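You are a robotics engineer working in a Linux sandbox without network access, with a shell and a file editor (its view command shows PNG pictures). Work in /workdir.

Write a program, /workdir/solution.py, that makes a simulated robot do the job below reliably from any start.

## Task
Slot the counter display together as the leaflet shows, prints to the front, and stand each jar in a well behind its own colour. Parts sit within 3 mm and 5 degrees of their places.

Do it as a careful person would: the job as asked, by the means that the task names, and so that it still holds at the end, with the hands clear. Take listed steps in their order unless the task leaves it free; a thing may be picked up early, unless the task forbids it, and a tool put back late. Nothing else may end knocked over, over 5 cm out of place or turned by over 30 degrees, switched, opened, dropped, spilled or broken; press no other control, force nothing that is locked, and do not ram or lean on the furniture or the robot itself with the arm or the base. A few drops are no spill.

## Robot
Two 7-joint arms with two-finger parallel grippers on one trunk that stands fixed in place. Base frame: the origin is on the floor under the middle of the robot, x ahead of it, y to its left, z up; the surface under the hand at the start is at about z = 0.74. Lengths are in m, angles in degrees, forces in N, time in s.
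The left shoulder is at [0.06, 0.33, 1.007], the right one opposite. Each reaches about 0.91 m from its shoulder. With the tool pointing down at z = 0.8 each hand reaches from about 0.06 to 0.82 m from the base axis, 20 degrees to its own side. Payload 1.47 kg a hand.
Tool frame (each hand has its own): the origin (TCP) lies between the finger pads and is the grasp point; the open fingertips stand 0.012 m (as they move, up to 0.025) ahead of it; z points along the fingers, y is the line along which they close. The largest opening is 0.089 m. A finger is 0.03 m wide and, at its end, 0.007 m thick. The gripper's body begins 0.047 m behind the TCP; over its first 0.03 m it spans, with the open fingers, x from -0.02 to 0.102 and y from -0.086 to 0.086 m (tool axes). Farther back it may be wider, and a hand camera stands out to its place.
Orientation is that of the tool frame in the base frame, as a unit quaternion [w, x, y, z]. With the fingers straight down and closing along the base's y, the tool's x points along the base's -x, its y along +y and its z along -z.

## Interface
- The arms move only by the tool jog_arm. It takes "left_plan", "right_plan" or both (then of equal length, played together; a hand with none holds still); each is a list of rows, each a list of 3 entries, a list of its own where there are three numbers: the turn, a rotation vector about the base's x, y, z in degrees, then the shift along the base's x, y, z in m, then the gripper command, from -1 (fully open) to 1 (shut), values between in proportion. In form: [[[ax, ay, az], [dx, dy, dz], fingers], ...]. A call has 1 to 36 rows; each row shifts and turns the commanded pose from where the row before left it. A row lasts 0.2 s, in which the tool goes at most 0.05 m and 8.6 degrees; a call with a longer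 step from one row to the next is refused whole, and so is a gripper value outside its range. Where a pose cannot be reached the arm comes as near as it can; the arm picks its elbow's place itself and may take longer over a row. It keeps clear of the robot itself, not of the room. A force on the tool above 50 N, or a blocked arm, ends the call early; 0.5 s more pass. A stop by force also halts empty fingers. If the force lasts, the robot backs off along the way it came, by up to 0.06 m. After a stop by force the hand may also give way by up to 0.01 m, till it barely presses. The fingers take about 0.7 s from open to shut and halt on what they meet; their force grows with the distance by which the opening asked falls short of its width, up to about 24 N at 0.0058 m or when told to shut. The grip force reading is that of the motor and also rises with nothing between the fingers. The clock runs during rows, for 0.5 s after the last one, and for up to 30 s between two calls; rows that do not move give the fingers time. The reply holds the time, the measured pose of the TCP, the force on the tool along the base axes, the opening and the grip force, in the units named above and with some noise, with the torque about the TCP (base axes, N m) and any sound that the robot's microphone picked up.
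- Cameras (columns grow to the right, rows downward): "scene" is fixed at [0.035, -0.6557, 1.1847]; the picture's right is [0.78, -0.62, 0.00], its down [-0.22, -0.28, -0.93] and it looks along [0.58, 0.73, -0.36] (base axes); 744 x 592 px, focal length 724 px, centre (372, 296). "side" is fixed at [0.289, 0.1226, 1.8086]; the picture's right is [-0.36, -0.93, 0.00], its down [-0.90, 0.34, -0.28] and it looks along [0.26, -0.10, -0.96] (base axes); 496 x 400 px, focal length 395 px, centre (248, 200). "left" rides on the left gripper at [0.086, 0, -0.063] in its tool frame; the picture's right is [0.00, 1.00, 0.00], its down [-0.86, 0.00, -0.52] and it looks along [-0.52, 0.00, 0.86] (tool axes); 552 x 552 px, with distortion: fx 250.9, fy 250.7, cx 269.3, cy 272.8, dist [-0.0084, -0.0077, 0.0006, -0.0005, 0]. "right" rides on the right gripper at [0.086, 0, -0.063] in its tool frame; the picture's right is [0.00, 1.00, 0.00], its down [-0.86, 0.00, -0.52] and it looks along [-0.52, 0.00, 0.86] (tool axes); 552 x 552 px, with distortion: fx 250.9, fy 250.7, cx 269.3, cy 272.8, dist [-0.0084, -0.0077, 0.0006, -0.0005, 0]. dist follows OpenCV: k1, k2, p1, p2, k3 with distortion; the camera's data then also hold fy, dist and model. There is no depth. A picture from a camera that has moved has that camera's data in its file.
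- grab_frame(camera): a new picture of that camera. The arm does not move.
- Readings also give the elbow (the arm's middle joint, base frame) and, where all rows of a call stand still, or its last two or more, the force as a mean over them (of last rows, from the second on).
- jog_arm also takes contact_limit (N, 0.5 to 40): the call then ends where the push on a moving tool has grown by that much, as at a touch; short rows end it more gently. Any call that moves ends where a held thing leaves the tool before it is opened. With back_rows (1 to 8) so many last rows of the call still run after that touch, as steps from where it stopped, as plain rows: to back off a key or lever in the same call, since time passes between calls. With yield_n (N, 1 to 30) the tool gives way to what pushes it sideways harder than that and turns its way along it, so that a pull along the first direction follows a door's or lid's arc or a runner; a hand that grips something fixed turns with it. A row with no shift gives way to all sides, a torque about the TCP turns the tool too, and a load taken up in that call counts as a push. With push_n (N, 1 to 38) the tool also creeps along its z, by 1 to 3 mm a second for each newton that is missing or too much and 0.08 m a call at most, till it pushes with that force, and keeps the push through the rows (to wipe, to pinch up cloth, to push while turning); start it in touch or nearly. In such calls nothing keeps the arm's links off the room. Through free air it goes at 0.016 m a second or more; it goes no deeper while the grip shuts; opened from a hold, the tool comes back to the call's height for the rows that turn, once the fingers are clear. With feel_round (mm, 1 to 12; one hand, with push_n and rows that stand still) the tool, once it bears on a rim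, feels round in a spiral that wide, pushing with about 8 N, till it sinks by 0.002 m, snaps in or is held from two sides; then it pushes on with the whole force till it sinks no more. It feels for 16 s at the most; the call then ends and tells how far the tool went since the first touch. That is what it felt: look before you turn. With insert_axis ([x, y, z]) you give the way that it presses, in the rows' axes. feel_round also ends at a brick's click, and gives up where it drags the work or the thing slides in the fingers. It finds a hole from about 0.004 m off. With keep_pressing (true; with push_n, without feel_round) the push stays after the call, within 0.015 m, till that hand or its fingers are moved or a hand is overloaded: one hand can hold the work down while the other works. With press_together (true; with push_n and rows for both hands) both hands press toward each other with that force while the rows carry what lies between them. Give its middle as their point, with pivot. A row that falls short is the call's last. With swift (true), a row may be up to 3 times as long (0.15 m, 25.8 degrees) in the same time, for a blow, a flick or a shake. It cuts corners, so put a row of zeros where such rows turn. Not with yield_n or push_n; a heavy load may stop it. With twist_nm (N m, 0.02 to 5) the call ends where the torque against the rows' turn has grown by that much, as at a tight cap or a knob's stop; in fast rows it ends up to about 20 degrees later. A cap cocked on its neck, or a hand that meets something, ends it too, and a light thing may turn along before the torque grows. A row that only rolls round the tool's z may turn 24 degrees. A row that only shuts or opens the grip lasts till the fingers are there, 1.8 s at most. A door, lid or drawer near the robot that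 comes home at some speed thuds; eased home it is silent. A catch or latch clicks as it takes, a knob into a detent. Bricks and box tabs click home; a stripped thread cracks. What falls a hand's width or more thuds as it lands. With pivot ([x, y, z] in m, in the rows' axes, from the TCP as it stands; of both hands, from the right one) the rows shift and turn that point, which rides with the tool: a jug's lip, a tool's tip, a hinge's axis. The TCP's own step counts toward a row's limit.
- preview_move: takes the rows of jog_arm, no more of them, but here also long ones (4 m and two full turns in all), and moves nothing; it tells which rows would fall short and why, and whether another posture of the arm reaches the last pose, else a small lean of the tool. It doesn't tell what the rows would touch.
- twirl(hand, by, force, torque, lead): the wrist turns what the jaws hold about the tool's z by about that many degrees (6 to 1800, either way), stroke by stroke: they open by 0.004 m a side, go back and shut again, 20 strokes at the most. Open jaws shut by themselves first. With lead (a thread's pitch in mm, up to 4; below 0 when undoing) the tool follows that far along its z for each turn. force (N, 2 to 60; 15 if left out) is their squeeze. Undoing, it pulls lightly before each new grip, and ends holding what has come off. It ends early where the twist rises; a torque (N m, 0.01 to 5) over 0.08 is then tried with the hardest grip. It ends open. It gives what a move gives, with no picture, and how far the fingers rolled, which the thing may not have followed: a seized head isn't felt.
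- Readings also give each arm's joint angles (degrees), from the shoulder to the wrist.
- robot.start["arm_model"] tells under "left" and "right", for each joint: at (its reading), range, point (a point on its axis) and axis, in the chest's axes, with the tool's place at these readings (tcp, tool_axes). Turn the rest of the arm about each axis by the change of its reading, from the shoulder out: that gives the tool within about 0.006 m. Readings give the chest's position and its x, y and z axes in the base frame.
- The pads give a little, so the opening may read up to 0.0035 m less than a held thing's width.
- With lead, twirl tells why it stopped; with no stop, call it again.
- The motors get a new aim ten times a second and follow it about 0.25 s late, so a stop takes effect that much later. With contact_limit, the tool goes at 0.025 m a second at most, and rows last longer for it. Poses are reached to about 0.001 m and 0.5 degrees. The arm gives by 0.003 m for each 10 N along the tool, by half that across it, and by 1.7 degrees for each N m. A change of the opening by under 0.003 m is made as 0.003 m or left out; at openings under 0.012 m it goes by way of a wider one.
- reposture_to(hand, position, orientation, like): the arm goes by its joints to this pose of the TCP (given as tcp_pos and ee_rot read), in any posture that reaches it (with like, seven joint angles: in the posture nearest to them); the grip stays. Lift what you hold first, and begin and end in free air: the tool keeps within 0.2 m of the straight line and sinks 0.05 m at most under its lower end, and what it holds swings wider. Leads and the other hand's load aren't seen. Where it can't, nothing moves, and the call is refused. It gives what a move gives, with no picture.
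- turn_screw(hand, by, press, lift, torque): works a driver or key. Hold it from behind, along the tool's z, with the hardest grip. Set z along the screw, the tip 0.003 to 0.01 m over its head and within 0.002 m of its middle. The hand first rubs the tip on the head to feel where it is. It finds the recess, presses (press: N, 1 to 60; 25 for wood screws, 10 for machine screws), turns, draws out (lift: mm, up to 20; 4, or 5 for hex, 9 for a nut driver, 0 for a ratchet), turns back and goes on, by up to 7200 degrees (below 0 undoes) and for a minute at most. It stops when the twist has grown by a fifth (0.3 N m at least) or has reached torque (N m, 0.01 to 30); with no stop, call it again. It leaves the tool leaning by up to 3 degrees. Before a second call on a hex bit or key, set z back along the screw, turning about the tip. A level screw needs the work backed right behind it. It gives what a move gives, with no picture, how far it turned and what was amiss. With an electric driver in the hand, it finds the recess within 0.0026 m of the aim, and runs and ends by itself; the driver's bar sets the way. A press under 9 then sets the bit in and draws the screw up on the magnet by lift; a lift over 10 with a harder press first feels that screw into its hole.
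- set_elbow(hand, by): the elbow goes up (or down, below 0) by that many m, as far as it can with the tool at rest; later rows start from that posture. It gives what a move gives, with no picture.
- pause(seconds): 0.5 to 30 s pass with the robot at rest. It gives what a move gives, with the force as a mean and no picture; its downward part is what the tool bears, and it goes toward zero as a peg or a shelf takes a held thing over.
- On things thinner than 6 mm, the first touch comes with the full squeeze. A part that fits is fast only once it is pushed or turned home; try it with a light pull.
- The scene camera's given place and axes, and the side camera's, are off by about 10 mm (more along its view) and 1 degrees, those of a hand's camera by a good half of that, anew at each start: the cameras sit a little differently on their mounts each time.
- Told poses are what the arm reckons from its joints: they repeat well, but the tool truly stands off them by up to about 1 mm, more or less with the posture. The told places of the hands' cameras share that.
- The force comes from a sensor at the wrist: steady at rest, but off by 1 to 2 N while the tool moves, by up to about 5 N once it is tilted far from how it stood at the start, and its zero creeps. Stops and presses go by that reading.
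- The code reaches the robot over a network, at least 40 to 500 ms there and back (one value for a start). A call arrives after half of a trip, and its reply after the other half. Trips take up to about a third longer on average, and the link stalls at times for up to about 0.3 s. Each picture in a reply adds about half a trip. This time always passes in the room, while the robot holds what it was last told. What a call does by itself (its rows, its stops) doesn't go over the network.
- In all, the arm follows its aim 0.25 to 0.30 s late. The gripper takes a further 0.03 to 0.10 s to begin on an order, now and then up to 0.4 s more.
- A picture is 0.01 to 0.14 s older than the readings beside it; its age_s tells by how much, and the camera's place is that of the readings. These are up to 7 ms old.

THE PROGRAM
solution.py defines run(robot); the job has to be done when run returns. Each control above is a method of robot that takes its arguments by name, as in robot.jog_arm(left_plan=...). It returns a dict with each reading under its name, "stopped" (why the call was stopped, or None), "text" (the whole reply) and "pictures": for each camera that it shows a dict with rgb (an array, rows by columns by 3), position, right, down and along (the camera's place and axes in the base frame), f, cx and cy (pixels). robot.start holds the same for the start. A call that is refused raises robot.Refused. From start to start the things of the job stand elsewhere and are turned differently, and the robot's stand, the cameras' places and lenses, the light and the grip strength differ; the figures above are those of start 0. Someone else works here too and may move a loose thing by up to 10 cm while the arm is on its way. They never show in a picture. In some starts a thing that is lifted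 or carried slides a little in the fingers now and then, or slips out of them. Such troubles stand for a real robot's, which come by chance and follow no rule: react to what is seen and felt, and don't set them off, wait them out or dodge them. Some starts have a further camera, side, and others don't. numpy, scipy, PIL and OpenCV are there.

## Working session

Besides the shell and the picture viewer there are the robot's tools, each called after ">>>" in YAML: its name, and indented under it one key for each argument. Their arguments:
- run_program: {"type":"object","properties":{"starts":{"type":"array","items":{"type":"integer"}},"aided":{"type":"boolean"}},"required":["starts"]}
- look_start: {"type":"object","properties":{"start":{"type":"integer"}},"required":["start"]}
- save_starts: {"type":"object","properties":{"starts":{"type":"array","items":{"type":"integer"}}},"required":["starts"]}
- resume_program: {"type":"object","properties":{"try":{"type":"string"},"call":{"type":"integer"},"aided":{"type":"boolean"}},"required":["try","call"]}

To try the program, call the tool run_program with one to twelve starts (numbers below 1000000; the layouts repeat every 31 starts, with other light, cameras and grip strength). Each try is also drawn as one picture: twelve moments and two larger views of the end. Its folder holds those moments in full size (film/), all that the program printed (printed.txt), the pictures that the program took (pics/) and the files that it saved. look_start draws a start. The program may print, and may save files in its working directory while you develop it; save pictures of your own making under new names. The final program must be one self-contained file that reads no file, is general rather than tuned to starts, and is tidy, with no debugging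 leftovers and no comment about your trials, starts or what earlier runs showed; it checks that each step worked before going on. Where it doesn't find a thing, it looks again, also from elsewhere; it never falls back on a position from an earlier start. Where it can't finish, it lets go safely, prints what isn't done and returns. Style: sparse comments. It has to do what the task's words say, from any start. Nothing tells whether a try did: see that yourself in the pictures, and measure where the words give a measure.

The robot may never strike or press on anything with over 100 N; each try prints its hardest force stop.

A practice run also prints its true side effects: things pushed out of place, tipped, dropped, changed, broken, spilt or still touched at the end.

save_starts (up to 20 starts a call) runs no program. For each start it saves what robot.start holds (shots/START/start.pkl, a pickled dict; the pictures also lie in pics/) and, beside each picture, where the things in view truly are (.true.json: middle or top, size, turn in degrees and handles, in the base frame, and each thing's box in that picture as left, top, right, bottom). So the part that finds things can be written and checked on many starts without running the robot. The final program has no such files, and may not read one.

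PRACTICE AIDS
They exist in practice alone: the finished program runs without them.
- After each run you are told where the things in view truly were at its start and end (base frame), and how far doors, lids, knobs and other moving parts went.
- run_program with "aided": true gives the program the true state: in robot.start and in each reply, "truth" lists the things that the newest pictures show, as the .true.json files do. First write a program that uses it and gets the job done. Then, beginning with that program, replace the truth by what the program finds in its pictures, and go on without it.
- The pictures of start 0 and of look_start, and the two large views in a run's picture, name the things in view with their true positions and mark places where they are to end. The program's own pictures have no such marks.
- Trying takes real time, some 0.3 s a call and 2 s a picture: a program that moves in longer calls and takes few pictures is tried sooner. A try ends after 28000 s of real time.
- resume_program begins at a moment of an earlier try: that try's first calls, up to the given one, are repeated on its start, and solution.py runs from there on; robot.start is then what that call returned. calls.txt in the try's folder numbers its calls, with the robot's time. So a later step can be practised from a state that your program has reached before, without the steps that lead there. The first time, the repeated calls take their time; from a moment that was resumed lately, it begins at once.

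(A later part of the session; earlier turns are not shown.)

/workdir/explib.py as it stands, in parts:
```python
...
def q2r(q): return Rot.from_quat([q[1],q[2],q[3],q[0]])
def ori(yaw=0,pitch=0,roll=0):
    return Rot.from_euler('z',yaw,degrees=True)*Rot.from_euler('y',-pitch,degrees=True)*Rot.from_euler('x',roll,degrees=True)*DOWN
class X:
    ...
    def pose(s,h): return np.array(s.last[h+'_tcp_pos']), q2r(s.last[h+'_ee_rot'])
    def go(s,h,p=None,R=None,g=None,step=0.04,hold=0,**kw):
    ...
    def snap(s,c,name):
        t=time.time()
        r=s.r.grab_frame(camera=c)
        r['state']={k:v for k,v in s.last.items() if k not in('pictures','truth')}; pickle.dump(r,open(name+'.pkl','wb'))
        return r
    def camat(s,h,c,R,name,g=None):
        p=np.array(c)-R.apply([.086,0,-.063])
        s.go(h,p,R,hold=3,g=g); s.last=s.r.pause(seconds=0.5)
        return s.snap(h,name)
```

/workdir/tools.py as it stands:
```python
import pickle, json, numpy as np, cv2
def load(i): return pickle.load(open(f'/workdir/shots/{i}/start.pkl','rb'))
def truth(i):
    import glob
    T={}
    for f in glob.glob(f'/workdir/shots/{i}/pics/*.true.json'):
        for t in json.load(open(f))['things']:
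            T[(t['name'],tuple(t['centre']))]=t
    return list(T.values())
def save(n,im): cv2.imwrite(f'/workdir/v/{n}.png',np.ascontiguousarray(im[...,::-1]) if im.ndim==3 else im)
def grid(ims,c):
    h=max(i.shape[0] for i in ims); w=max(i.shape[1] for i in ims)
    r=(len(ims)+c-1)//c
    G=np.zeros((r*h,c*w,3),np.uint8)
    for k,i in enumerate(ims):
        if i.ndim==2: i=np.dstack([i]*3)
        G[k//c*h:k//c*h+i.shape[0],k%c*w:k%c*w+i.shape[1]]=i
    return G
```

```bash
cd /workdir; cat > ba.py <<'E'
from tools import *
from explib import q2r
from scipy.spatial.transform import Rotation as Rot
from scipy.optimize import least_squares
import glob,itertools
def views(run,pat):
    V=[]
    for f in sorted(glob.glob(f'runs/{run}/{pat}.pkl')):
        r=pickle.load(open(f,'rb')); h=list(r['pictures'])[0]; s=r['state']; c=r['pictures'][h]
        Rc=Rot.from_matrix(np.array([c['right'],c['down'],c['along']]).T).as_matrix()
        V.append(dict(name=f.split('/')[-1][:-4],h=h,c=c,Rc=Rc,pc=np.array(c['position']),p=np.array(s[h+'_tcp_pos']),Rt=q2r(s[h+'_ee_rot']).as_matrix(),rgb=c['rgb'],
          K=np.array([[c['f'],0,c['cx']],[0,c['fy'],c['cy']],[0,0,1]]),dist=np.array(c['dist'])))
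    return V
if __name__=='__main__':
  out={}
  for h in 'rl':
    V=[v for v in views('004_start0',h+'[0-9][0-9]') if v['name'] not in('r02','l13')]
    sd=np.std([cv2.GaussianBlur(v['rgb'].astype(np.float32).mean(2),(0,0),2) for v in V],0)
    mask=cv2.erode((sd>14).astype(np.uint8),np.ones((15,15)))
    sift=cv2.SIFT_create(contrastThreshold=0.02,enable_precise_upscale=True)
    for v in V:
        kp,d=sift.detectAndCompute(cv2.cvtColor(v['rgb'],cv2.COLOR_RGB2GRAY),mask)
        v['d']=d; v['n']=cv2.undistortPoints(np.array([k.pt for k in kp])[:,None],v['K'],v['dist'])[:,0]
    M=[]
    for a,b in itertools.combinations(range(len(V)),2):
        for m,n in cv2.BFMatcher().knnMatch(V[a]['d'],V[b]['d'],2):
            if m.distance<.6*n.distance: M.append([a,b,*V[a]['n'][m.queryIdx],*V[b]['n'][m.trainIdx]])
    M=np.array(M); A=M[:,0].astype(int); B=M[:,1].astype(int)
    RC=np.array([v['Rc'] for v in V]); PC=np.array([v['pc'] for v in V])
    PT=np.array([v['p']+v['Rt']@[.086,0,-.063] for v in V])
    def res(x,k=None):
        k=x[6] if k is None else k
        R=RC@Rot.from_rotvec(x[:3]).as_matrix(); P=PC+k*(PT-PC)+RC@x[3:6]
        da=np.einsum('nij,nj->ni',R[A],np.c_[M[:,2:4]+x[7:9],np.ones(len(M))]); db=np.einsum('nij,nj->ni',R[B],np.c_[M[:,4:6]+x[7:9],np.ones(len(M))])
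        t=P[B]-P[A]; la=np.einsum('nji,nj->ni',R[A],np.cross(t,db)); lb=np.einsum('nji,nj->ni',R[B],np.cross(da,t))
        return 251*np.sum(da*np.cross(t,db),1)/np.sqrt((la[:,:2]**2).sum(1)+(lb[:,:2]**2).sum(1))
    for k in (0,1,2,-1,None):
        for free in (0,1):
            x=np.zeros(9)
            for fs in (3,.3):
                r=least_squares(lambda x:np.r_[res(x,k),x[7:9]*(1 if free else 1e5)],x,loss='cauchy',f_scale=fs); x=r.x
            e=res(x,k); print(h,k,len(M),'cost %.1f med %.3f'%(r.cost,np.median(abs(e))),np.round(np.degrees(x[:3]),2),np.round(x[3:6]*1e3,2),'k %.2f'%x[6],np.round(x[7:9]*251,2))
E
python3 ba.py
```

```text
r 0 8141 cost 978.9 med 0.295 [-0.07  0.35 -0.32] [ -0.95  -7.39 -10.02] k -0.20 [0. 0.]
r 0 8141 cost 973.7 med 0.285 [-0.01  0.27 -0.33] [-1.19 -7.56 -9.91] k 1.57 [0.65 0.36]
r 1 8141 cost 976.6 med 0.289 [-0.07  0.35 -0.29] [-1.05 -7.81 -9.83] k -0.14 [0. 0.]
r 1 8141 cost 972.8 med 0.283 [-0.02  0.3  -0.29] [-1.27 -8.01 -9.74] k 0.64 [0.53 0.34]
r 2 8141 cost 1007.1 med 0.342 [-0.07  0.36 -0.27] [-1.14 -8.18 -9.71] k 0.28 [0. 0.]
r 2 8141 cost 1004.9 med 0.342 [-0.02  0.32 -0.27] [-1.26 -8.41 -9.63] k -0.52 [0.37 0.36]
r -1 8141 cost 1014.4 med 0.354 [-0.07  0.34 -0.36] [ -0.89  -7.03 -10.05] k 0.26 [0. 0.]
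r -1 8141 cost 1009.5 med 0.346 [-0.02  0.25 -0.36] [ -1.11  -7.12 -10.  ] k 1.26 [0.72 0.3 ]
r None 8141 cost 973.1 med 0.284 [-0.07  0.35 -0.3 ] [-1.   -7.62 -9.92] k 0.56 [0. 0.]
r None 8141 cost 968.5 med 0.273 [-0.02  0.28 -0.31] [-1.24 -7.79 -9.84] k 0.52 [0.6  0.35]
l 0 2730 cost 476.9 med 0.343 [-0.2   0.49  0.21] [ 0.9  -2.57  6.34] k -1.11 [0. 0.]
l 0 2730 cost 475.8 med 0.340 [-0.13  0.46  0.22] [ 0.64 -2.58  6.3 ] k -1.46 [0.42 0.44]
l 1 2730 cost 472.0 med 0.305 [-0.2   0.49  0.19] [ 1.01 -3.05  6.46] k -0.47 [0. 0.]
l 1 2730 cost 471.2 med 0.298 [-0.12  0.5   0.2 ] [ 0.84 -3.18  6.37] k -0.66 [0.07 0.5 ]
l 2 2730 cost 476.6 med 0.349 [-0.2   0.49  0.18] [ 1.05 -3.54  6.57] k -1.10 [-0.  0.]
l 2 2730 cost 476.0 med 0.337 [-0.13  0.53  0.18] [ 1.04 -3.77  6.49] k -0.10 [-0.21  0.49]
l -1 2730 cost 488.9 med 0.427 [-0.19  0.48  0.23] [ 0.9  -2.11  6.26] k -0.39 [0. 0.]
l -1 2730 cost 486.7 med 0.419 [-0.08  0.43  0.23] [ 0.29 -2.06  6.19] k 6.76 [0.78 0.64]
l None 2730 cost 472.0 med 0.306 [-0.2   0.49  0.19] [ 1.01 -3.03  6.46] k 0.96 [0. 0.]
l None 2730 cost 471.2 med 0.297 [-0.12  0.5   0.2 ] [ 0.84 -3.15  6.36] k 0.96 [0.08 0.49]
```

```bash
cd /workdir; cat > meas.py <<'E'
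from ba import *
CAL={'right':([-0.02,0.28,-0.31],[-1.24,-7.79,-9.84]),'left':([-0.12,0.5,0.2],[0.84,-3.15,6.36])}
def prep(V):
    for v in V:
        r,t=CAL[v['h']]
        v['R']=v['Rc']@Rot.from_rotvec(r,degrees=True).as_matrix()
        pt=v['p']+v['Rt']@[.086,0,-.063]
        v['C']=(v['pc']+pt)/2+v['Rc']@np.array(t)/1e3
    return {v['name']:v for v in V}
def proj(v,P):
    X=(P-v['C'])@v['R']; x=X[...,0]/X[...,2]; y=X[...,1]/X[...,2]; r=x*x+y*y; k1,k2,p1,p2,k3=v['dist']
    s=1+k1*r+k2*r*r
    return np.stack([(x*s+2*p1*x*y+p2*(r+2*x*x))*v['K'][0,0]+v['K'][0,2]-.5,(y*s+p1*(r+2*y*y)+2*p2*x*y)*v['K'][1,1]+v['K'][1,2]-.5],-1)
def ortho(v,o,a,b,ra,rb,s=4,ticks=True):
    u=np.arange(ra[0],ra[1],1/s); w=np.arange(rb[1],rb[0],-1/s)
    P=np.array(o)+u[None,:,None]*np.array(a)/1e3+w[:,None,None]*np.array(b)/1e3
    m=proj(v,P).astype(np.float32); im=cv2.remap(v['rgb'],m[...,0],m[...,1],cv2.INTER_CUBIC)
    if ticks:
        g=im.copy()
        for t in range(int(np.ceil(ra[0]/10))*10,int(ra[1]),10):
            x=int((t-ra[0])*s); cv2.line(g,(x,0),(x,im.shape[0]),(255,0,0),1); cv2.putText(im,str(t),(x-10,12),0,.35,(255,255,0)) if t%20==0 else 0
        for t in range(int(np.ceil(rb[0]/10))*10,int(rb[1]),10):
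            y=int((rb[1]-t)*s); cv2.line(g,(0,y),(im.shape[1],y),(255,0,0),1); cv2.putText(im,str(t),(0,y+4),0,.35,(255,255,0))
        im=cv2.addWeighted(im,.75,g,.25,0)
    return im
E
python3 - <<'E'
from meas import *
V=prep(views('004_start0','[rl][0-9][0-9]'))
def sweep(names,o,ra,rb,zs):
    sc=[]
    for z in zs:
        I=[ortho(V[n],[o[0],o[1],z],[0,-1,0],[1,0,0],ra,rb,2,False).mean(2) for n in names]
        I=[(i-i.mean())/i.std() for i in I]; sc.append(np.var(I,0).mean())
    return zs[np.argmin(sc)]
zs=np.arange(.745,.78,.0002)
print('front',sweep(['r03','r04','r08','r17','r10','r12'],[.56,.065],(-30,30),(-25,25),zs),sweep(['l01','l02','l03','l06','l07'],[.56,.065],(-30,30),(-25,25),zs))
print('deck',sweep(['r03','r04','r08','r17','r12'],[.467,.065],(95,120),(-22,22),zs))
save('a',np.vstack([ortho(V['r03'],[.623,.065,.763],[0,-1,0],[1,0,0],(-140,140),(-105,105),4),ortho(V['r17'],[.467,.065,.764],[0,-1,0],[1,0,0],(-140,140),(-35,35),4)]))
save('b',ortho(V['r10'],[.623,-.1045,.749],[1,0,0],[0,0,1],(-95,95),(-5,140),5))
save('c',grid([V[n]['rgb'][::-1,::-1] for n in ['r10','r11','l06','l07','l10','l11']],3))
E
```

```text
front 0.7707999999999972 0.7677999999999975
deck 0.7655999999999977
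```

View /workdir/v/a.png

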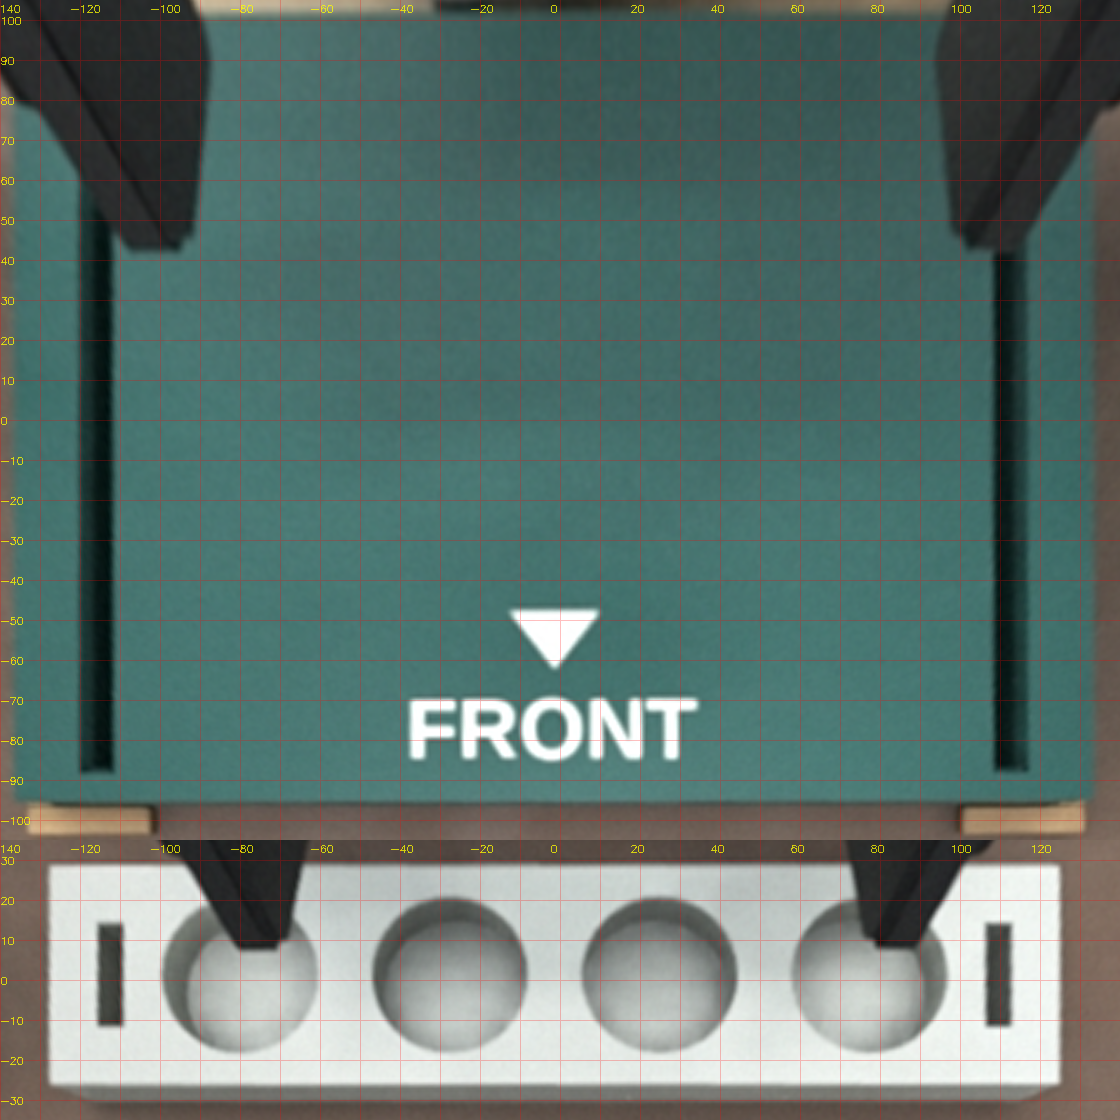

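View /workdir/v/c.png

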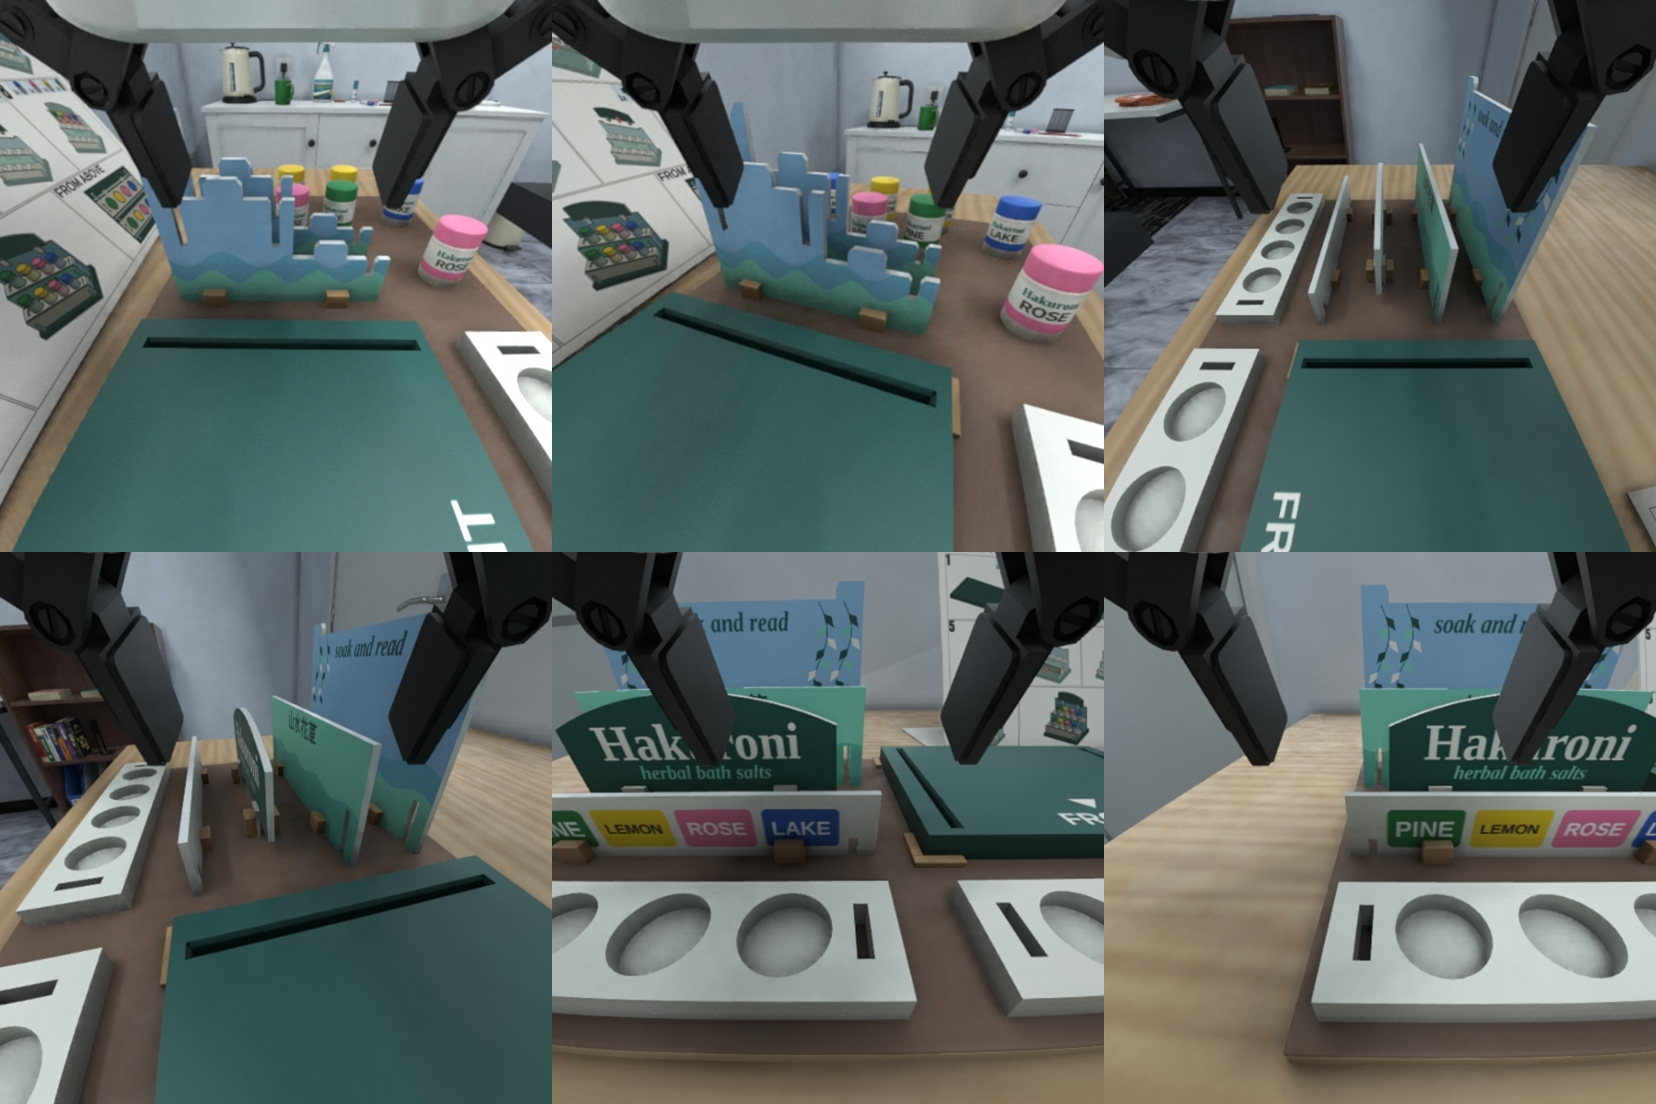

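```bash
cd /workdir; cat explib.py > solution.py; cat >> solution.py <<'E'
def run(robot):
    x=X(robot)
    x.go('left',[0.35,0.50,1.1],ori())
    x.go('right',[.55,0,1.0],ori(-90))
    for i,(c,yaw,pitch) in enumerate([([.62,.06,.87],-90,35),([.67,.03,.87],-90,38),([.58,.01,.84],-90,38),([.63,.02,.85],-90,45)]):
        x.camat('right',c,ori(yaw,pitch),f'r{i:02d}')
    x.go('right',[.5,-.1,1.05],ori(-90))
    x.go('right',[0.45,-0.25,1.05],ori())
    x.go('left',[.55,.2,1.0],ori(70))
    for i,(c,yaw,pitch) in enumerate([([.59,.13,.83],90,10),([.56,.15,.83],75,-5),([.61,.13,.84],55,5),([.56,.13,.86],50,0)]):
        x.camat('left',c,ori(yaw,pitch),f'l{i:02d}')
    x.go('left',[.6,.22,1.0],ori(70))
    x.go('left',[.59,.35,.95],ori(90),g=.3,hold=2)
    x.go('left',[.59,.35,.83],ori(90),hold=2)
    x.snap('left','lh0')
    x.verbose=True
    x.go('left',g=1,hold=5)
    x.snap('left','lh1')
    x.go('left',[.59,.35,.84],step=.003)
    x.go('left',[.59,.35,.95],step=.02)
    x.go('left',[.59,.12,.98],ori(90))
    x.snap('left','lh2')
    x.camat('right',[.40,.06,.92],ori(0,50),'rh0')
    x.go('right',[.42,-.15,.95],ori(0,30))
    x.snap('scene','sh')
E
```

```text
(no output)
```

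>>> run_program:
  starts: [0]

```text
start 0: the program ran to its end; ended at 79 s after 44 calls; force stops 2, the hardest at 60 N; side effects: display header is still touched; picture: runs/005_start0/film.png
truly, at the start (base frame, m): stepped side board middle [0.623, -0.107, 0.816], turned -90.0 degrees; stepped side board middle [0.623, -0.155, 0.816], turned -90.0 degrees; jar deck middle [0.467, 0.35, 0.756], turned -90.0 degrees; jar deck middle [0.467, 0.065, 0.756], turned -90.0 degrees; low front board middle [0.535, 0.35, 0.771], turned -90.0 degrees; riser board middle [0.646, 0.35, 0.793], turned -90.0 degrees; tall back board middle [0.702, 0.35, 0.831], turned -90.0 degrees; header sign middle [0.59, 0.35, 0.794], turned -90.0 degrees; pine bath salts jar middle [0.69, -0.229, 0.777], turned -142.0 degrees; lemon bath salts jar middle [0.54, -0.3, 0.777], turned -77.0 degrees; rose bath salts jar middle [0.47, -0.14, 0.777], turned -100.0 degrees; lake bath salts jar middle [0.68, -0.3, 0.777], turned -73.0 degrees; pine bath salts jar middle [0.554, -0.235, 0.777], turned -119.0 degrees; lemon bath salts jar middle [0.61, -0.3, 0.777], turned -69.0 degrees; rose bath salts jar middle [0.61, -0.22, 0.777], turned -92.0 degrees; lake bath salts jar middle [0.47, -0.26, 0.777], turned -115.0 degrees
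truly, at the end (base frame, m): stepped side board middle [0.623, -0.112, 0.816], turned -90.0 degrees; stepped side board middle [0.623, -0.155, 0.816], turned -90.0 degrees; jar deck middle [0.467, 0.35, 0.756], turned -90.0 degrees; jar deck middle [0.467, 0.065, 0.756], turned -90.0 degrees; low front board middle [0.535, 0.351, 0.771], turned -90.0 degrees; riser board middle [0.649, 0.352, 0.794], turned -90.0 degrees; tall back board middle [0.702, 0.35, 0.831], turned -90.0 degrees; header sign middle [0.59, 0.12, 0.943], turned -90.0 degrees; pine bath salts jar middle [0.69, -0.229, 0.777], turned -142.0 degrees; lemon bath salts jar middle [0.54, -0.3, 0.777], turned -77.0 degrees; rose bath salts jar middle [0.47, -0.14, 0.777], turned -100.0 degrees; lake bath salts jar middle [0.68, -0.3, 0.777], turned -73.0 degrees; pine bath salts jar middle [0.554, -0.235, 0.777], turned -119.0 degrees; lemon bath salts jar middle [0.61, -0.3, 0.777], turned -69.0 degrees; rose bath salts jar middle [0.61, -0.22, 0.777], turned -92.0 degrees; lake bath salts jar middle [0.47, -0.26, 0.777], turned -115.0 degrees
go right [ 0.67   -0.0766  0.8733] err [-26.6  13.6  -3.8] [ 1.57 -0.07  0.28] F [0.2, -0.4, -0.9] T [-0.03, 0.03, -0.01] op 0.0888 0.0 None [] t 12.5 0.9
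go left [0.59   0.2256 0.7829] err [-1.2 -2.8 13.7] [-0.51  0.64 -0.84] F [-4.0, -0.8, 3.4] T [0.01, 0.29, 0.01] op 0.0888 0.1 stopped in row 8 (left hand): the force on the tool passed its limit at 50 N (the readings are from after the stop); the commanded pose is now the measured one [] t 35.9 1.9
go left [0.5808 0.2274 0.7597] err [ 12.7 -10.   36. ] [2.68 0.85 5.03] F [0.9, -1.0, 4.5] T [-0.02, 0.33, 0.07] op 0.0898 1.1 stopped in row 4 (left hand): the force on the tool passed its limit at 60 N (the readings are from after the stop); the commanded pose is now the measured one [] t 39.9 2.7
go left [0.6623 0.2047 0.7847] err [-3.2 -3.8 -2.2] [ 0.22 -0.7  -0.14] F [-6.9, -3.8, 2.5] T [0.23, -0.41, 0.15] op 0.0888 0.1 None [] t 44.7 3.7
go left [0.6153 0.1959 0.797 ] err [1.3 3.9 0.1] [-0.1   0.21 -0.1 ] F [0.3, -0.3, -0.2] T [0.05, 0.04, -0.01] op 0.0888 0.0 None [] t 49.0 3.0
go left [0.5902 0.3504 0.8305] err [0.  0.  0.1] [0. 0. 0.] F [0.0, 0.0, 0.1] T [-0.02, 0.0, -0.01] op 0.005 22.0 None [] t 61.0 1.6
go left [0.59 0.35 0.84] err [ 0.4 -0.1 -0.7] [0. 0. 0.] F [-0.3, -0.1, -0.5] T [0.01, -0.04, -0.01] op 0.005 22.4 None [] t 63.6 1.4
go left [0.59 0.35 0.95] err [-0.4 -1.   0.3] [-0.08  0.08  0.08] F [-0.3, -0.5, -0.4] T [0.07, -0.05, -0.01] op 0.005 22.3 None [] t 65.9 1.7
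go left [0.59 0.12 0.98] err [ 0.4 -0.1 -0.3] [-0.24 -0.08  0.16] F [0.0, -0.2, -0.7] T [0.02, 0.0, -0.01] op 0.005 22.1 None [] t 68.2 1.5
go right [0.5035 0.06   0.9454] err [-0.3 -0.9  0.6] [ 0.01 -0.05  0.26] F [-1.6, 0.0, -0.9] T [-0.01, -0.27, 0.02] op 0.0888 0.2 None [] t 73.1 2.6
go right [ 0.42 -0.15  0.95] err [-1.1 -0.1 -0.7] [ 0.06  0.09 -0.22] F [-0.9, 0.1, 0.0] T [-0.01, -0.13, -0.01] op 0.0888 0.0 None [] t 77.8 1.7
```

```bash
cd /workdir; python3 - <<'E'
from meas import *
V=prep(views('005_start0','[rl][0-9h][0-9]'))
save('b',np.vstack([ortho(V['r00'],[.6245,-.103,.7506],[1,0,0],[0,0,1],(-95,95),(-5,140),6)]))
a=ortho(V['rh0'],[.589,.1215,.8985],[0,-1,0],[0,0,1],(-110,110),(-5,100),4)
save('c',np.vstack([grid([V[n]['rgb'][::-1,::-1] for n in ['l00','lh1','lh2']],3),np.pad(a,((0,0),(0,552*3-a.shape[1]),(0,0)))]))
E
```

```text
(no output)
```

View /workdir/v/b.png

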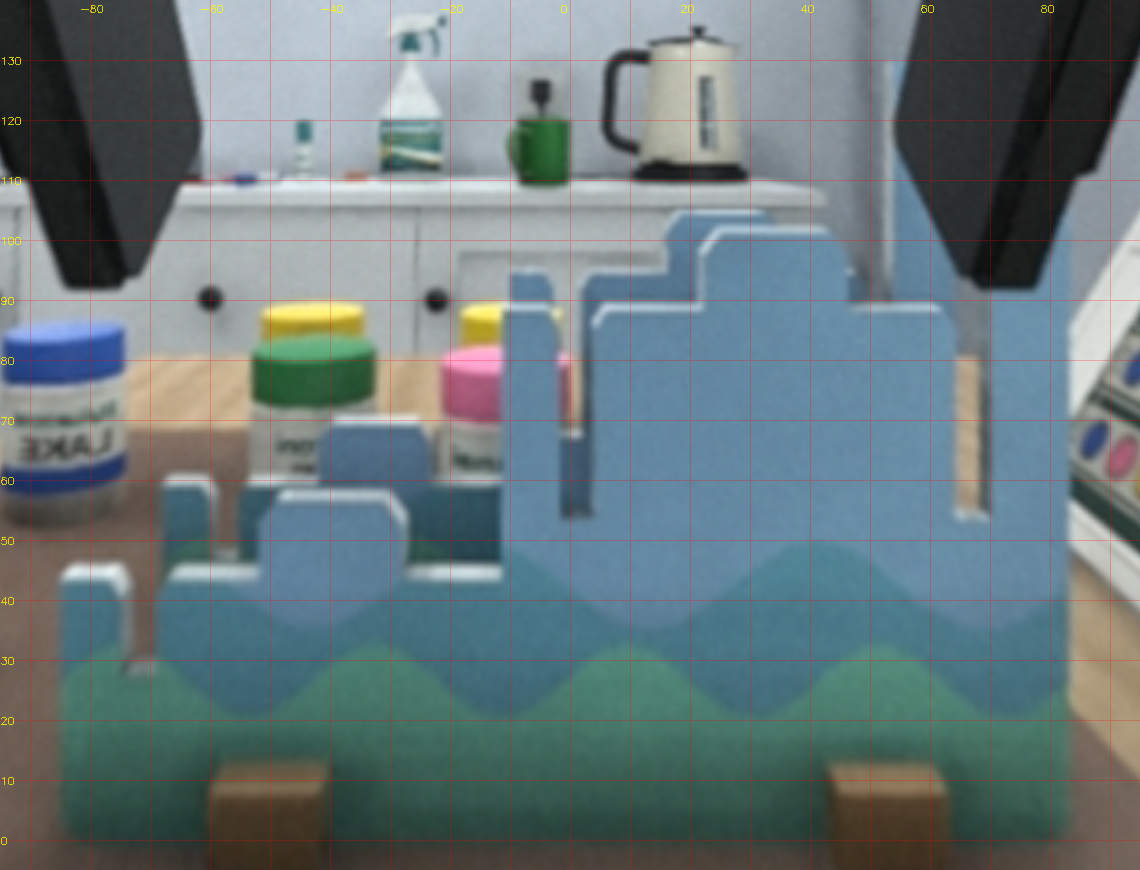

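View /workdir/v/c.png

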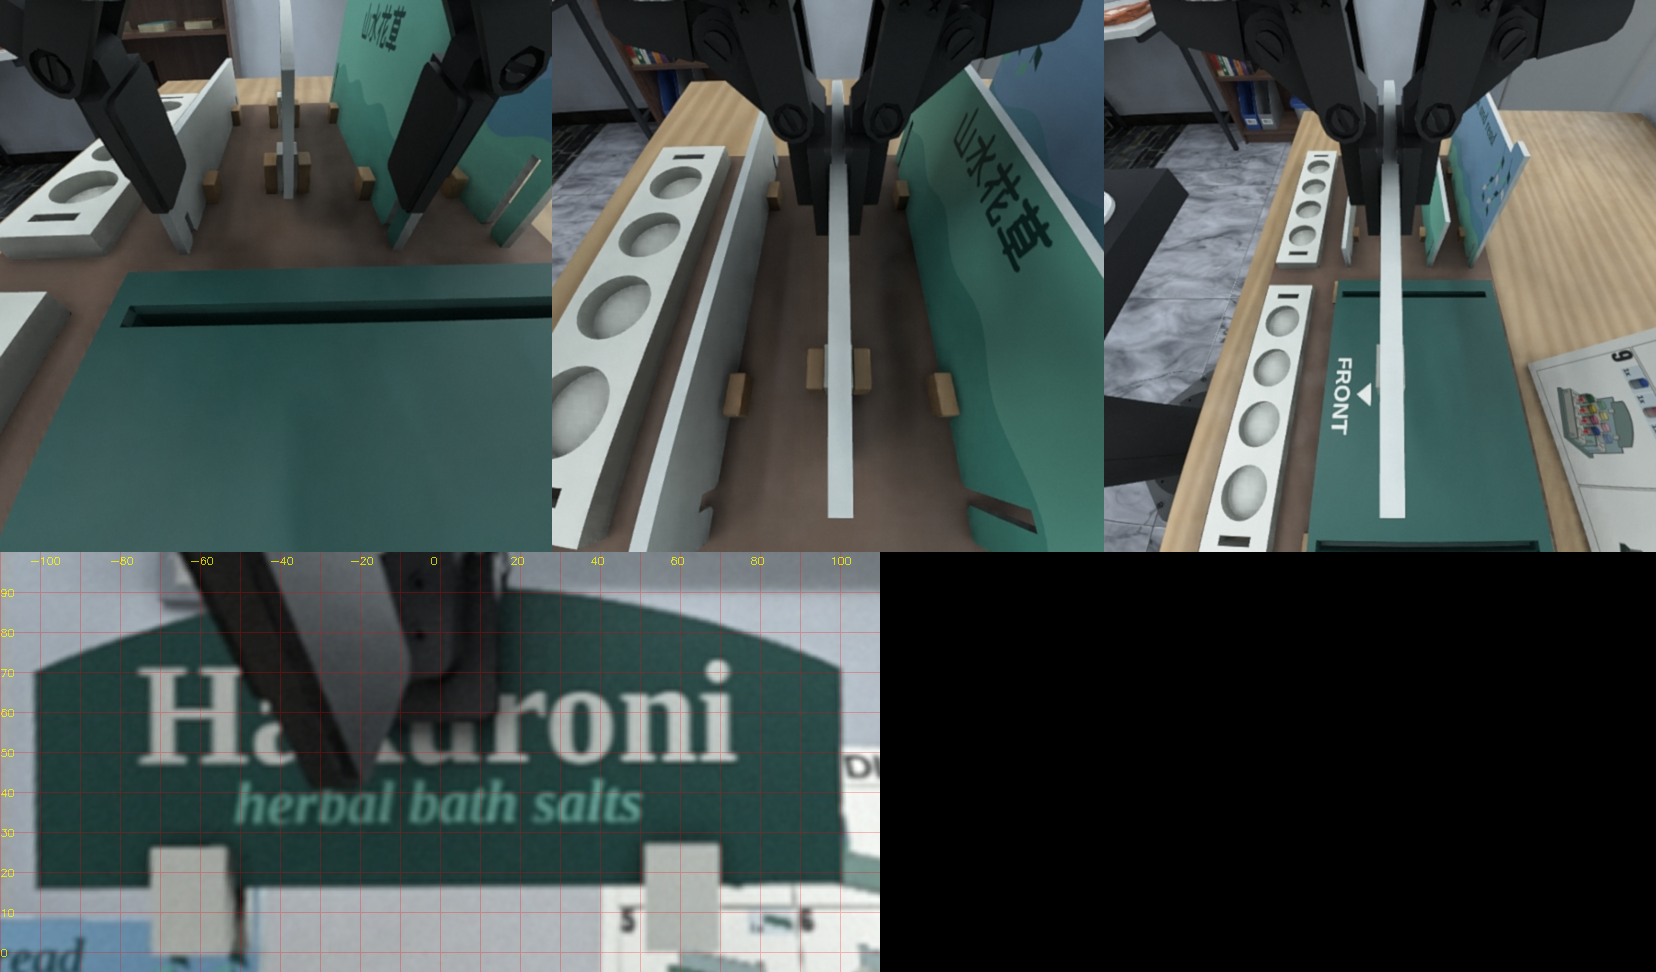

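```bash
cd /workdir
cat explib.py > solution.py; cat >> solution.py <<'E'
def run(robot):
    x=X(robot)
    x.go('right',[.40,-.1,1.0],ori(0,30))
    x.go('left',[.55,.3,1.05],ori(45))
    x.go('left',[.6,.3,1.0],ori(90))
    for n,bx,top in (('f',.535,.793),('r',.646,.838),('b',.702,.902)):
        x.go('left',[bx,.35,top+.06],ori(90,-20),g=.4,hold=2)
        x.go('left',[bx,.35,top+.005],ori(90,-20),hold=2)
        p0=x.pose('left')[0]
        x.go('left',g=1,hold=5)
        x.go('left',[bx,.35,top+.02],step=.005)
        x.go('left',[bx,.35,top+.07],step=.02)
        x.go('left',[bx,.08,top+.07+.06],ori(90,-20))
        x.go('left',[.6,.08,.88+top-.749],ori(90,-20),hold=2)
        print(n,x.pose('left')[0]-p0,x.last['left_wrist_force'])
        x.camat('right',[.40,.0,.94],ori(0,55),'r'+n+'0',g=1)
        x.go('right',[.40,-.2,1.0],ori(0,30))
        if n=='b': break
        x.go('left',[bx,.08,top+.07+.06],ori(90,-20))
        x.go('left',[bx,.35,top+.07],ori(90,-20))
        x.go('left',[bx,.35,top+.025],ori(90,-20),hold=2)
        x.go('left',[bx,.35,top+.005],ori(90,-20),step=.004,contact_limit=5)
        x.go('left',g=.4,hold=4)
        x.go('left',[bx,.35,1.0],ori(90,-20))
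    x.go('left',[.62,.08,1.07],ori(90,-20))
    x.go('left',[bx,.35,top+.06],ori(90,-20))
    x.go('left',[bx,.35,top+.025],ori(90,-20),hold=2)
    x.go('left',[bx,.35,top+.005],ori(90,-20),step=.004,contact_limit=5)
    x.go('left',g=.4,hold=4)
    x.go('left',[bx,.35,.98],ori(90,-20))
    x.go('left',[.62,.05,.87],ori(90))
    x.go('right',[.40,-.05,.97],ori(0,55),g=-1)
    x.camat('right',[.34,.0,.97],ori(0,60),'rg0')
    x.go('left',[.62,.0,.87],ori(0))
    for i,g in enumerate((-1,0,.8)):
        x.go('left',g=g,hold=5); x.snap('right',f'rg{i+1}')
    x.go('right',[.35,-.3,1.0],ori(0,30))
    x.verbose=True
    x.go('left',[.6,.1,.83],ori(0),g=1,hold=4)
    x.go('left',[.6,.1,.80],ori(0))
    x.go('left',[.6,.1,.78],ori(0),step=.002,contact_limit=2)
    x.go('left',[.6,.1,.83],ori(0),g=0,hold=4)
    x.go('left',[.6,.1,.80],ori(0))
    x.go('left',[.6,.1,.775],ori(0),step=.002,contact_limit=2)
    x.go('left',[.6,.1,.9],ori(0))
E
```

```text
(no output)
```

>>> run_program:
  starts: [0]

```text
start 0: the program ran to its end; ended at 148 s after 74 calls; force stops 0; side effects: none; picture: runs/006_start0/film.png
truly, at the start (base frame, m): stepped side board middle [0.623, -0.107, 0.816], turned -90.0 degrees; stepped side board middle [0.623, -0.155, 0.816], turned -90.0 degrees; jar deck middle [0.467, 0.35, 0.756], turned -90.0 degrees; jar deck middle [0.467, 0.065, 0.756], turned -90.0 degrees; low front board middle [0.535, 0.35, 0.771], turned -90.0 degrees; riser board middle [0.646, 0.35, 0.793], turned -90.0 degrees; tall back board middle [0.702, 0.35, 0.831], turned -90.0 degrees; header sign middle [0.59, 0.35, 0.794], turned -90.0 degrees; pine bath salts jar middle [0.69, -0.229, 0.777], turned -142.0 degrees; lemon bath salts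 jar middle [0.54, -0.3, 0.777], turned -77.0 degrees; rose bath salts jar middle [0.47, -0.14, 0.777], turned -100.0 degrees; lake bath salts jar middle [0.68, -0.3, 0.777], turned -73.0 degrees; pine bath salts jar middle [0.554, -0.235, 0.777], turned -119.0 degrees; lemon bath salts jar middle [0.61, -0.3, 0.777], turned -69.0 degrees; rose bath salts jar middle [0.61, -0.22, 0.777], turned -92.0 degrees; lake bath salts jar middle [0.47, -0.26, 0.777], turned -115.0 degrees
truly, at the end (base frame, m): stepped side board middle [0.623, -0.107, 0.816], turned -90.0 degrees; stepped side board middle [0.623, -0.155, 0.816], turned -90.0 degrees; jar deck middle [0.467, 0.35, 0.756], turned -90.0 degrees; jar deck middle [0.467, 0.065, 0.756], turned -90.0 degrees; low front board middle [0.535, 0.35, 0.771], turned -90.0 degrees; riser board middle [0.646, 0.35, 0.793], turned -90.0 degrees; tall back board middle [0.709, 0.351, 0.831], turned -90.0 degrees; header sign middle [0.59, 0.35, 0.794], turned -90.0 degrees; pine bath salts jar middle [0.69, -0.229, 0.777], turned -142.0 degrees; lemon bath salts jar middle [0.54, -0.3, 0.777], turned -77.0 degrees; rose bath salts jar middle [0.47, -0.14, 0.777], turned -100.0 degrees; lake bath salts jar middle [0.68, -0.3, 0.777], turned -73.0 degrees; pine bath salts jar middle [0.554, -0.235, 0.777], turned -119.0 degrees; lemon bath salts jar middle [0.61, -0.3, 0.777], turned -69.0 degrees; rose bath salts jar middle [0.61, -0.22, 0.777], turned -92.0 degrees; lake bath salts jar middle [0.47, -0.26, 0.777], turned -115.0 degrees
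1.4] [ 1.27 -4.17 -0.33] F [-0.7, -3.0, 26.6] T [0.52, -1.55, -0.17] op 0.029 5.6 None [] t 43.6 1.1
go left [0.6545 0.3499 0.8644] err [1.1 2.  3.8] [-0.18 -0.12  0.26] F [-1.2, -1.2, 30.8] T [0.49, -1.45, -0.03] op 0.0 18.0 None [] t 46.3 3.1
go left [0.646 0.35  0.858] err [3.4 2.  8.9] [ 0.24 -1.39  0.08] F [-1.7, -0.4, 42.6] T [0.68, -1.9, 0.01] op 0.0 17.8 None [] t 47.9 2.2
go left [0.646 0.35  0.908] err [-12.8  -4.  -34.2] [-1.12  5.6   0.01] F [-0.2, -0.1, -1.0] T [-0.03, -0.04, -0.01] op 0.0 17.5 None [] t 49.8 2.3
r [-0.0547 -0.2693  0.1041] [-0.2, 0.1, -0.9]
go left [0.646 0.35  0.843] err [-1.5 -0.1 19.2] [0.21 0.41 0.01] F [-2.4, 0.1, -2.1] T [-0.02, -0.01, 0.02] op 0.0 17.4 stopped in row 2 (left hand): the force on the tool changed by as much as was asked; the commanded pose now lies on the row's line, as far along as the tool got [] t 69.8 1.9
b [-0.1022 -0.2701  0.1261] [-0.4, -0.1, -2.1]
go left [0.702 0.35  0.907] err [ 0.1  1.3 13.4] [-0.04  0.1  -0.35] F [-0.7, 0.4, -0.7] T [-0.08, -0.07, 0.02] op 0.005 22.6 stopped in row 5 (left hand): the force on the tool changed by as much as was asked; the commanded pose now lies on the row's line, as far along as the tool got [] t 104.9 1.5
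go left [0.6  0.1  0.83] err [ 0.1  0.4 -0.3] [ 0.   -0.23  0.11] F [-0.1, -0.4, 0.3] T [0.06, -0.01, 0.0] op 0.0 19.2 None [] t 137.3 1.0
go left [0.6 0.1 0.8] err [ 0.  -0.1  0. ] [-0.23  0.23  0.  ] F [0.1, -0.1, 0.0] T [0.02, 0.03, 0.0] op 0.0 19.1 None [] t 138.9 0.7
go left [0.6  0.1  0.78] err [ 0.   0.2 13.7] [-0.23  0.11  0.  ] F [0.1, -0.4, 0.5] T [0.06, -0.01, 0.0] op 0.0 17.8 stopped in row 5 (left hand): the force on the tool changed by as much as was asked; the commanded pose now lies on the row's line, as far along as the tool got [] t 141.0 1.2
go left [0.6  0.1  0.83] err [ 0.2  0.4 -0.2] [0.23 0.   0.  ] F [-0.2, -0.1, 0.1] T [0.03, -0.02, 0.0] op 0.0439 0.0 None [] t 143.0 1.0
go left [0.6 0.1 0.8] err [-0.2 -0.3 -0.2] [-0.23  0.23  0.  ] F [0.1, -0.5, -0.4] T [0.1, 0.03, 0.0] op 0.0439 0.0 None [] t 144.4 0.6
go left [0.6   0.1   0.775] err [ 0.3  0.1 18. ] [-0.23  0.11  0.  ] F [0.0, -0.3, 0.5] T [0.06, 0.03, 0.01] op 0.0439 0.0 stopped in row 5 (left hand): the force on the tool changed by as much as was asked; the commanded pose now lies on the row's line, as far along as the tool got [] t 146.5 1.1
go left [0.6 0.1 0.9] err [-0.1 -0.4  0.8] [ 0.11 -0.34  0.  ] F [-0.1, -0.2, -0.2] T [0.04, 0.0, 0.0] op 0.0439 0.1 None [] t 148.3 1.0
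```

```bash
cd /workdir; head -5 runs/006_start0/printed.txt | cut -c1-330; python3 - <<'E'
from meas import *
V=prep(views('006_start0','r[a-z][0-9]'))
for n,v in V.items():
    s=pickle.load(open(f'runs/006_start0/{n}.pkl','rb'))['state']; print(n,s['left_tcp_pos'],s['left_joint angles'])
save('c',grid([V[n]['rgb'][::-1,::-1] for n in ['rf0','rb0','rg0']],3))
E
```

```text
go left [0.535 0.35  0.798] err [4.  0.3 8. ] [ 0.46 -2.13  0.05] F [-1.7, -0.7, 12.7] T [0.2, -0.84, -0.02] op 0.0277 2.0 None [] t 10.7 1.0
go left [0.535 0.35  0.813] err [ 0.2  0.8 -5.2] [-0.32  0.77 -0.3 ] F [1.0, 1.0, 4.8] T [0.04, -0.31, 0.04] op 0.0053 22.3 None [] t 14.8 1.5
go left [0.535 0.35  0.863] err [-2.8 -2.1 -3.7] [-0.17  0.78 -0.22] F [-0.5, -0.1, -1.7] T [-0.07, -0.06, 0.01] op 0.0053 22.6 None [] t 16.4 1.5
f [ 0.0615 -0.2702  0.1184] [-0.7, 0.2, -1.6]
go left [0.535 0.35  0.798] err [ 0.7  0.  13.7] [-0.2   0.03  0.16] F [-0.4, -0.2, -0.1] T [-0.2, -0.04, 0.0] op 0.0053 23.1 stopped in row 4 (left hand): the force on the tool changed by as much as was asked; the commanded pose now lies on the row's line, as far along as the tool got [] t 35.3 1.4
rb0 [0.6001, 0.0798, 1.0328] [47.0, 21.3, -36.6, 85.8, 33.4, 75.0, -85.5]
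rf0 [0.6005, 0.0805, 0.9241] [42.2, 24.1, -28.0, 97.8, 35.7, 59.7, -91.3]
rg0 [0.62, 0.0501, 0.869] [52.7, 41.6, -36.7, 82.0, 26.1, 65.4, -78.1]
rg1 [0.6199, -0.0008, 0.8704] [43.9, 42.4, -19.8, 74.5, 14.5, 65.4, -157.0]
rg2 [0.6199, -0.0008, 0.8704] [43.9, 42.4, -19.8, 74.5, 14.5, 65.5, -157.0]
rg3 [0.6199, -0.0008, 0.8704] [43.9, 42.4, -19.8, 74.5, 14.5, 65.4, -157.0]
rr0 [0.5998, 0.0806, 0.9684] [46.3, 22.5, -33.9, 94.1, 35.3, 65.8, -89.4]
```

View /workdir/v/c.png

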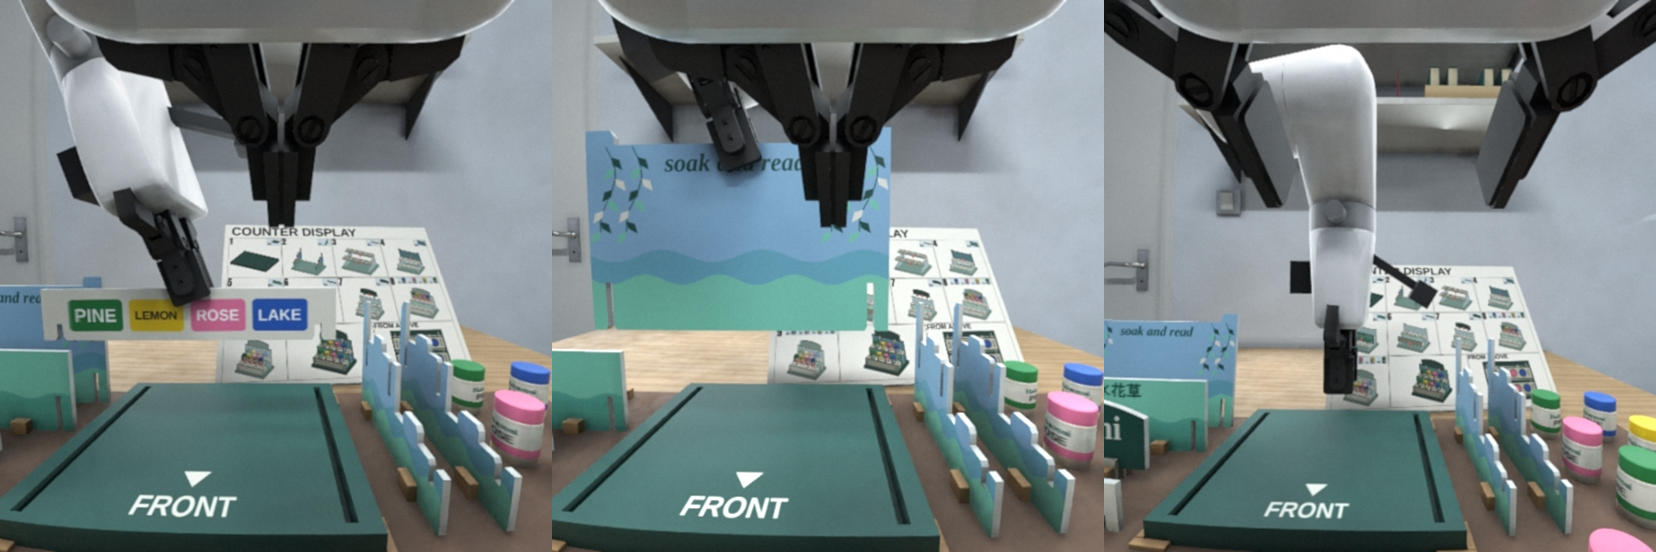

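```bash
cd /workdir; python3 - <<'E'
from meas import *
V=prep(views('006_start0','r[a-z][0-9]'))
ims=[ortho(V['rg0'],[.6215,.0516,.8706],[0,-1,0],[0,0,1],(-70,115),(-30,190),2.6)]
for n in('rg1','rg2','rg3'): ims.append(ortho(V[n],[.6215,.0007,.872],[0,-1,0],[0,0,1],(-92,93),(-30,190),2.6))
save('c',np.hstack(ims))
save('b',np.vstack([ortho(V['rb0'],[.599,.0813,.8764],[0,-1,0],[0,0,1],(-135,135),(-8,175),4)[np.r_[0:110,500:732]],ortho(V['rf0'],[.5995,.082,.868],[0,-1,0],[0,0,1],(-135,135),(-8,55),4)]))
E
```

```text
(no output)
```

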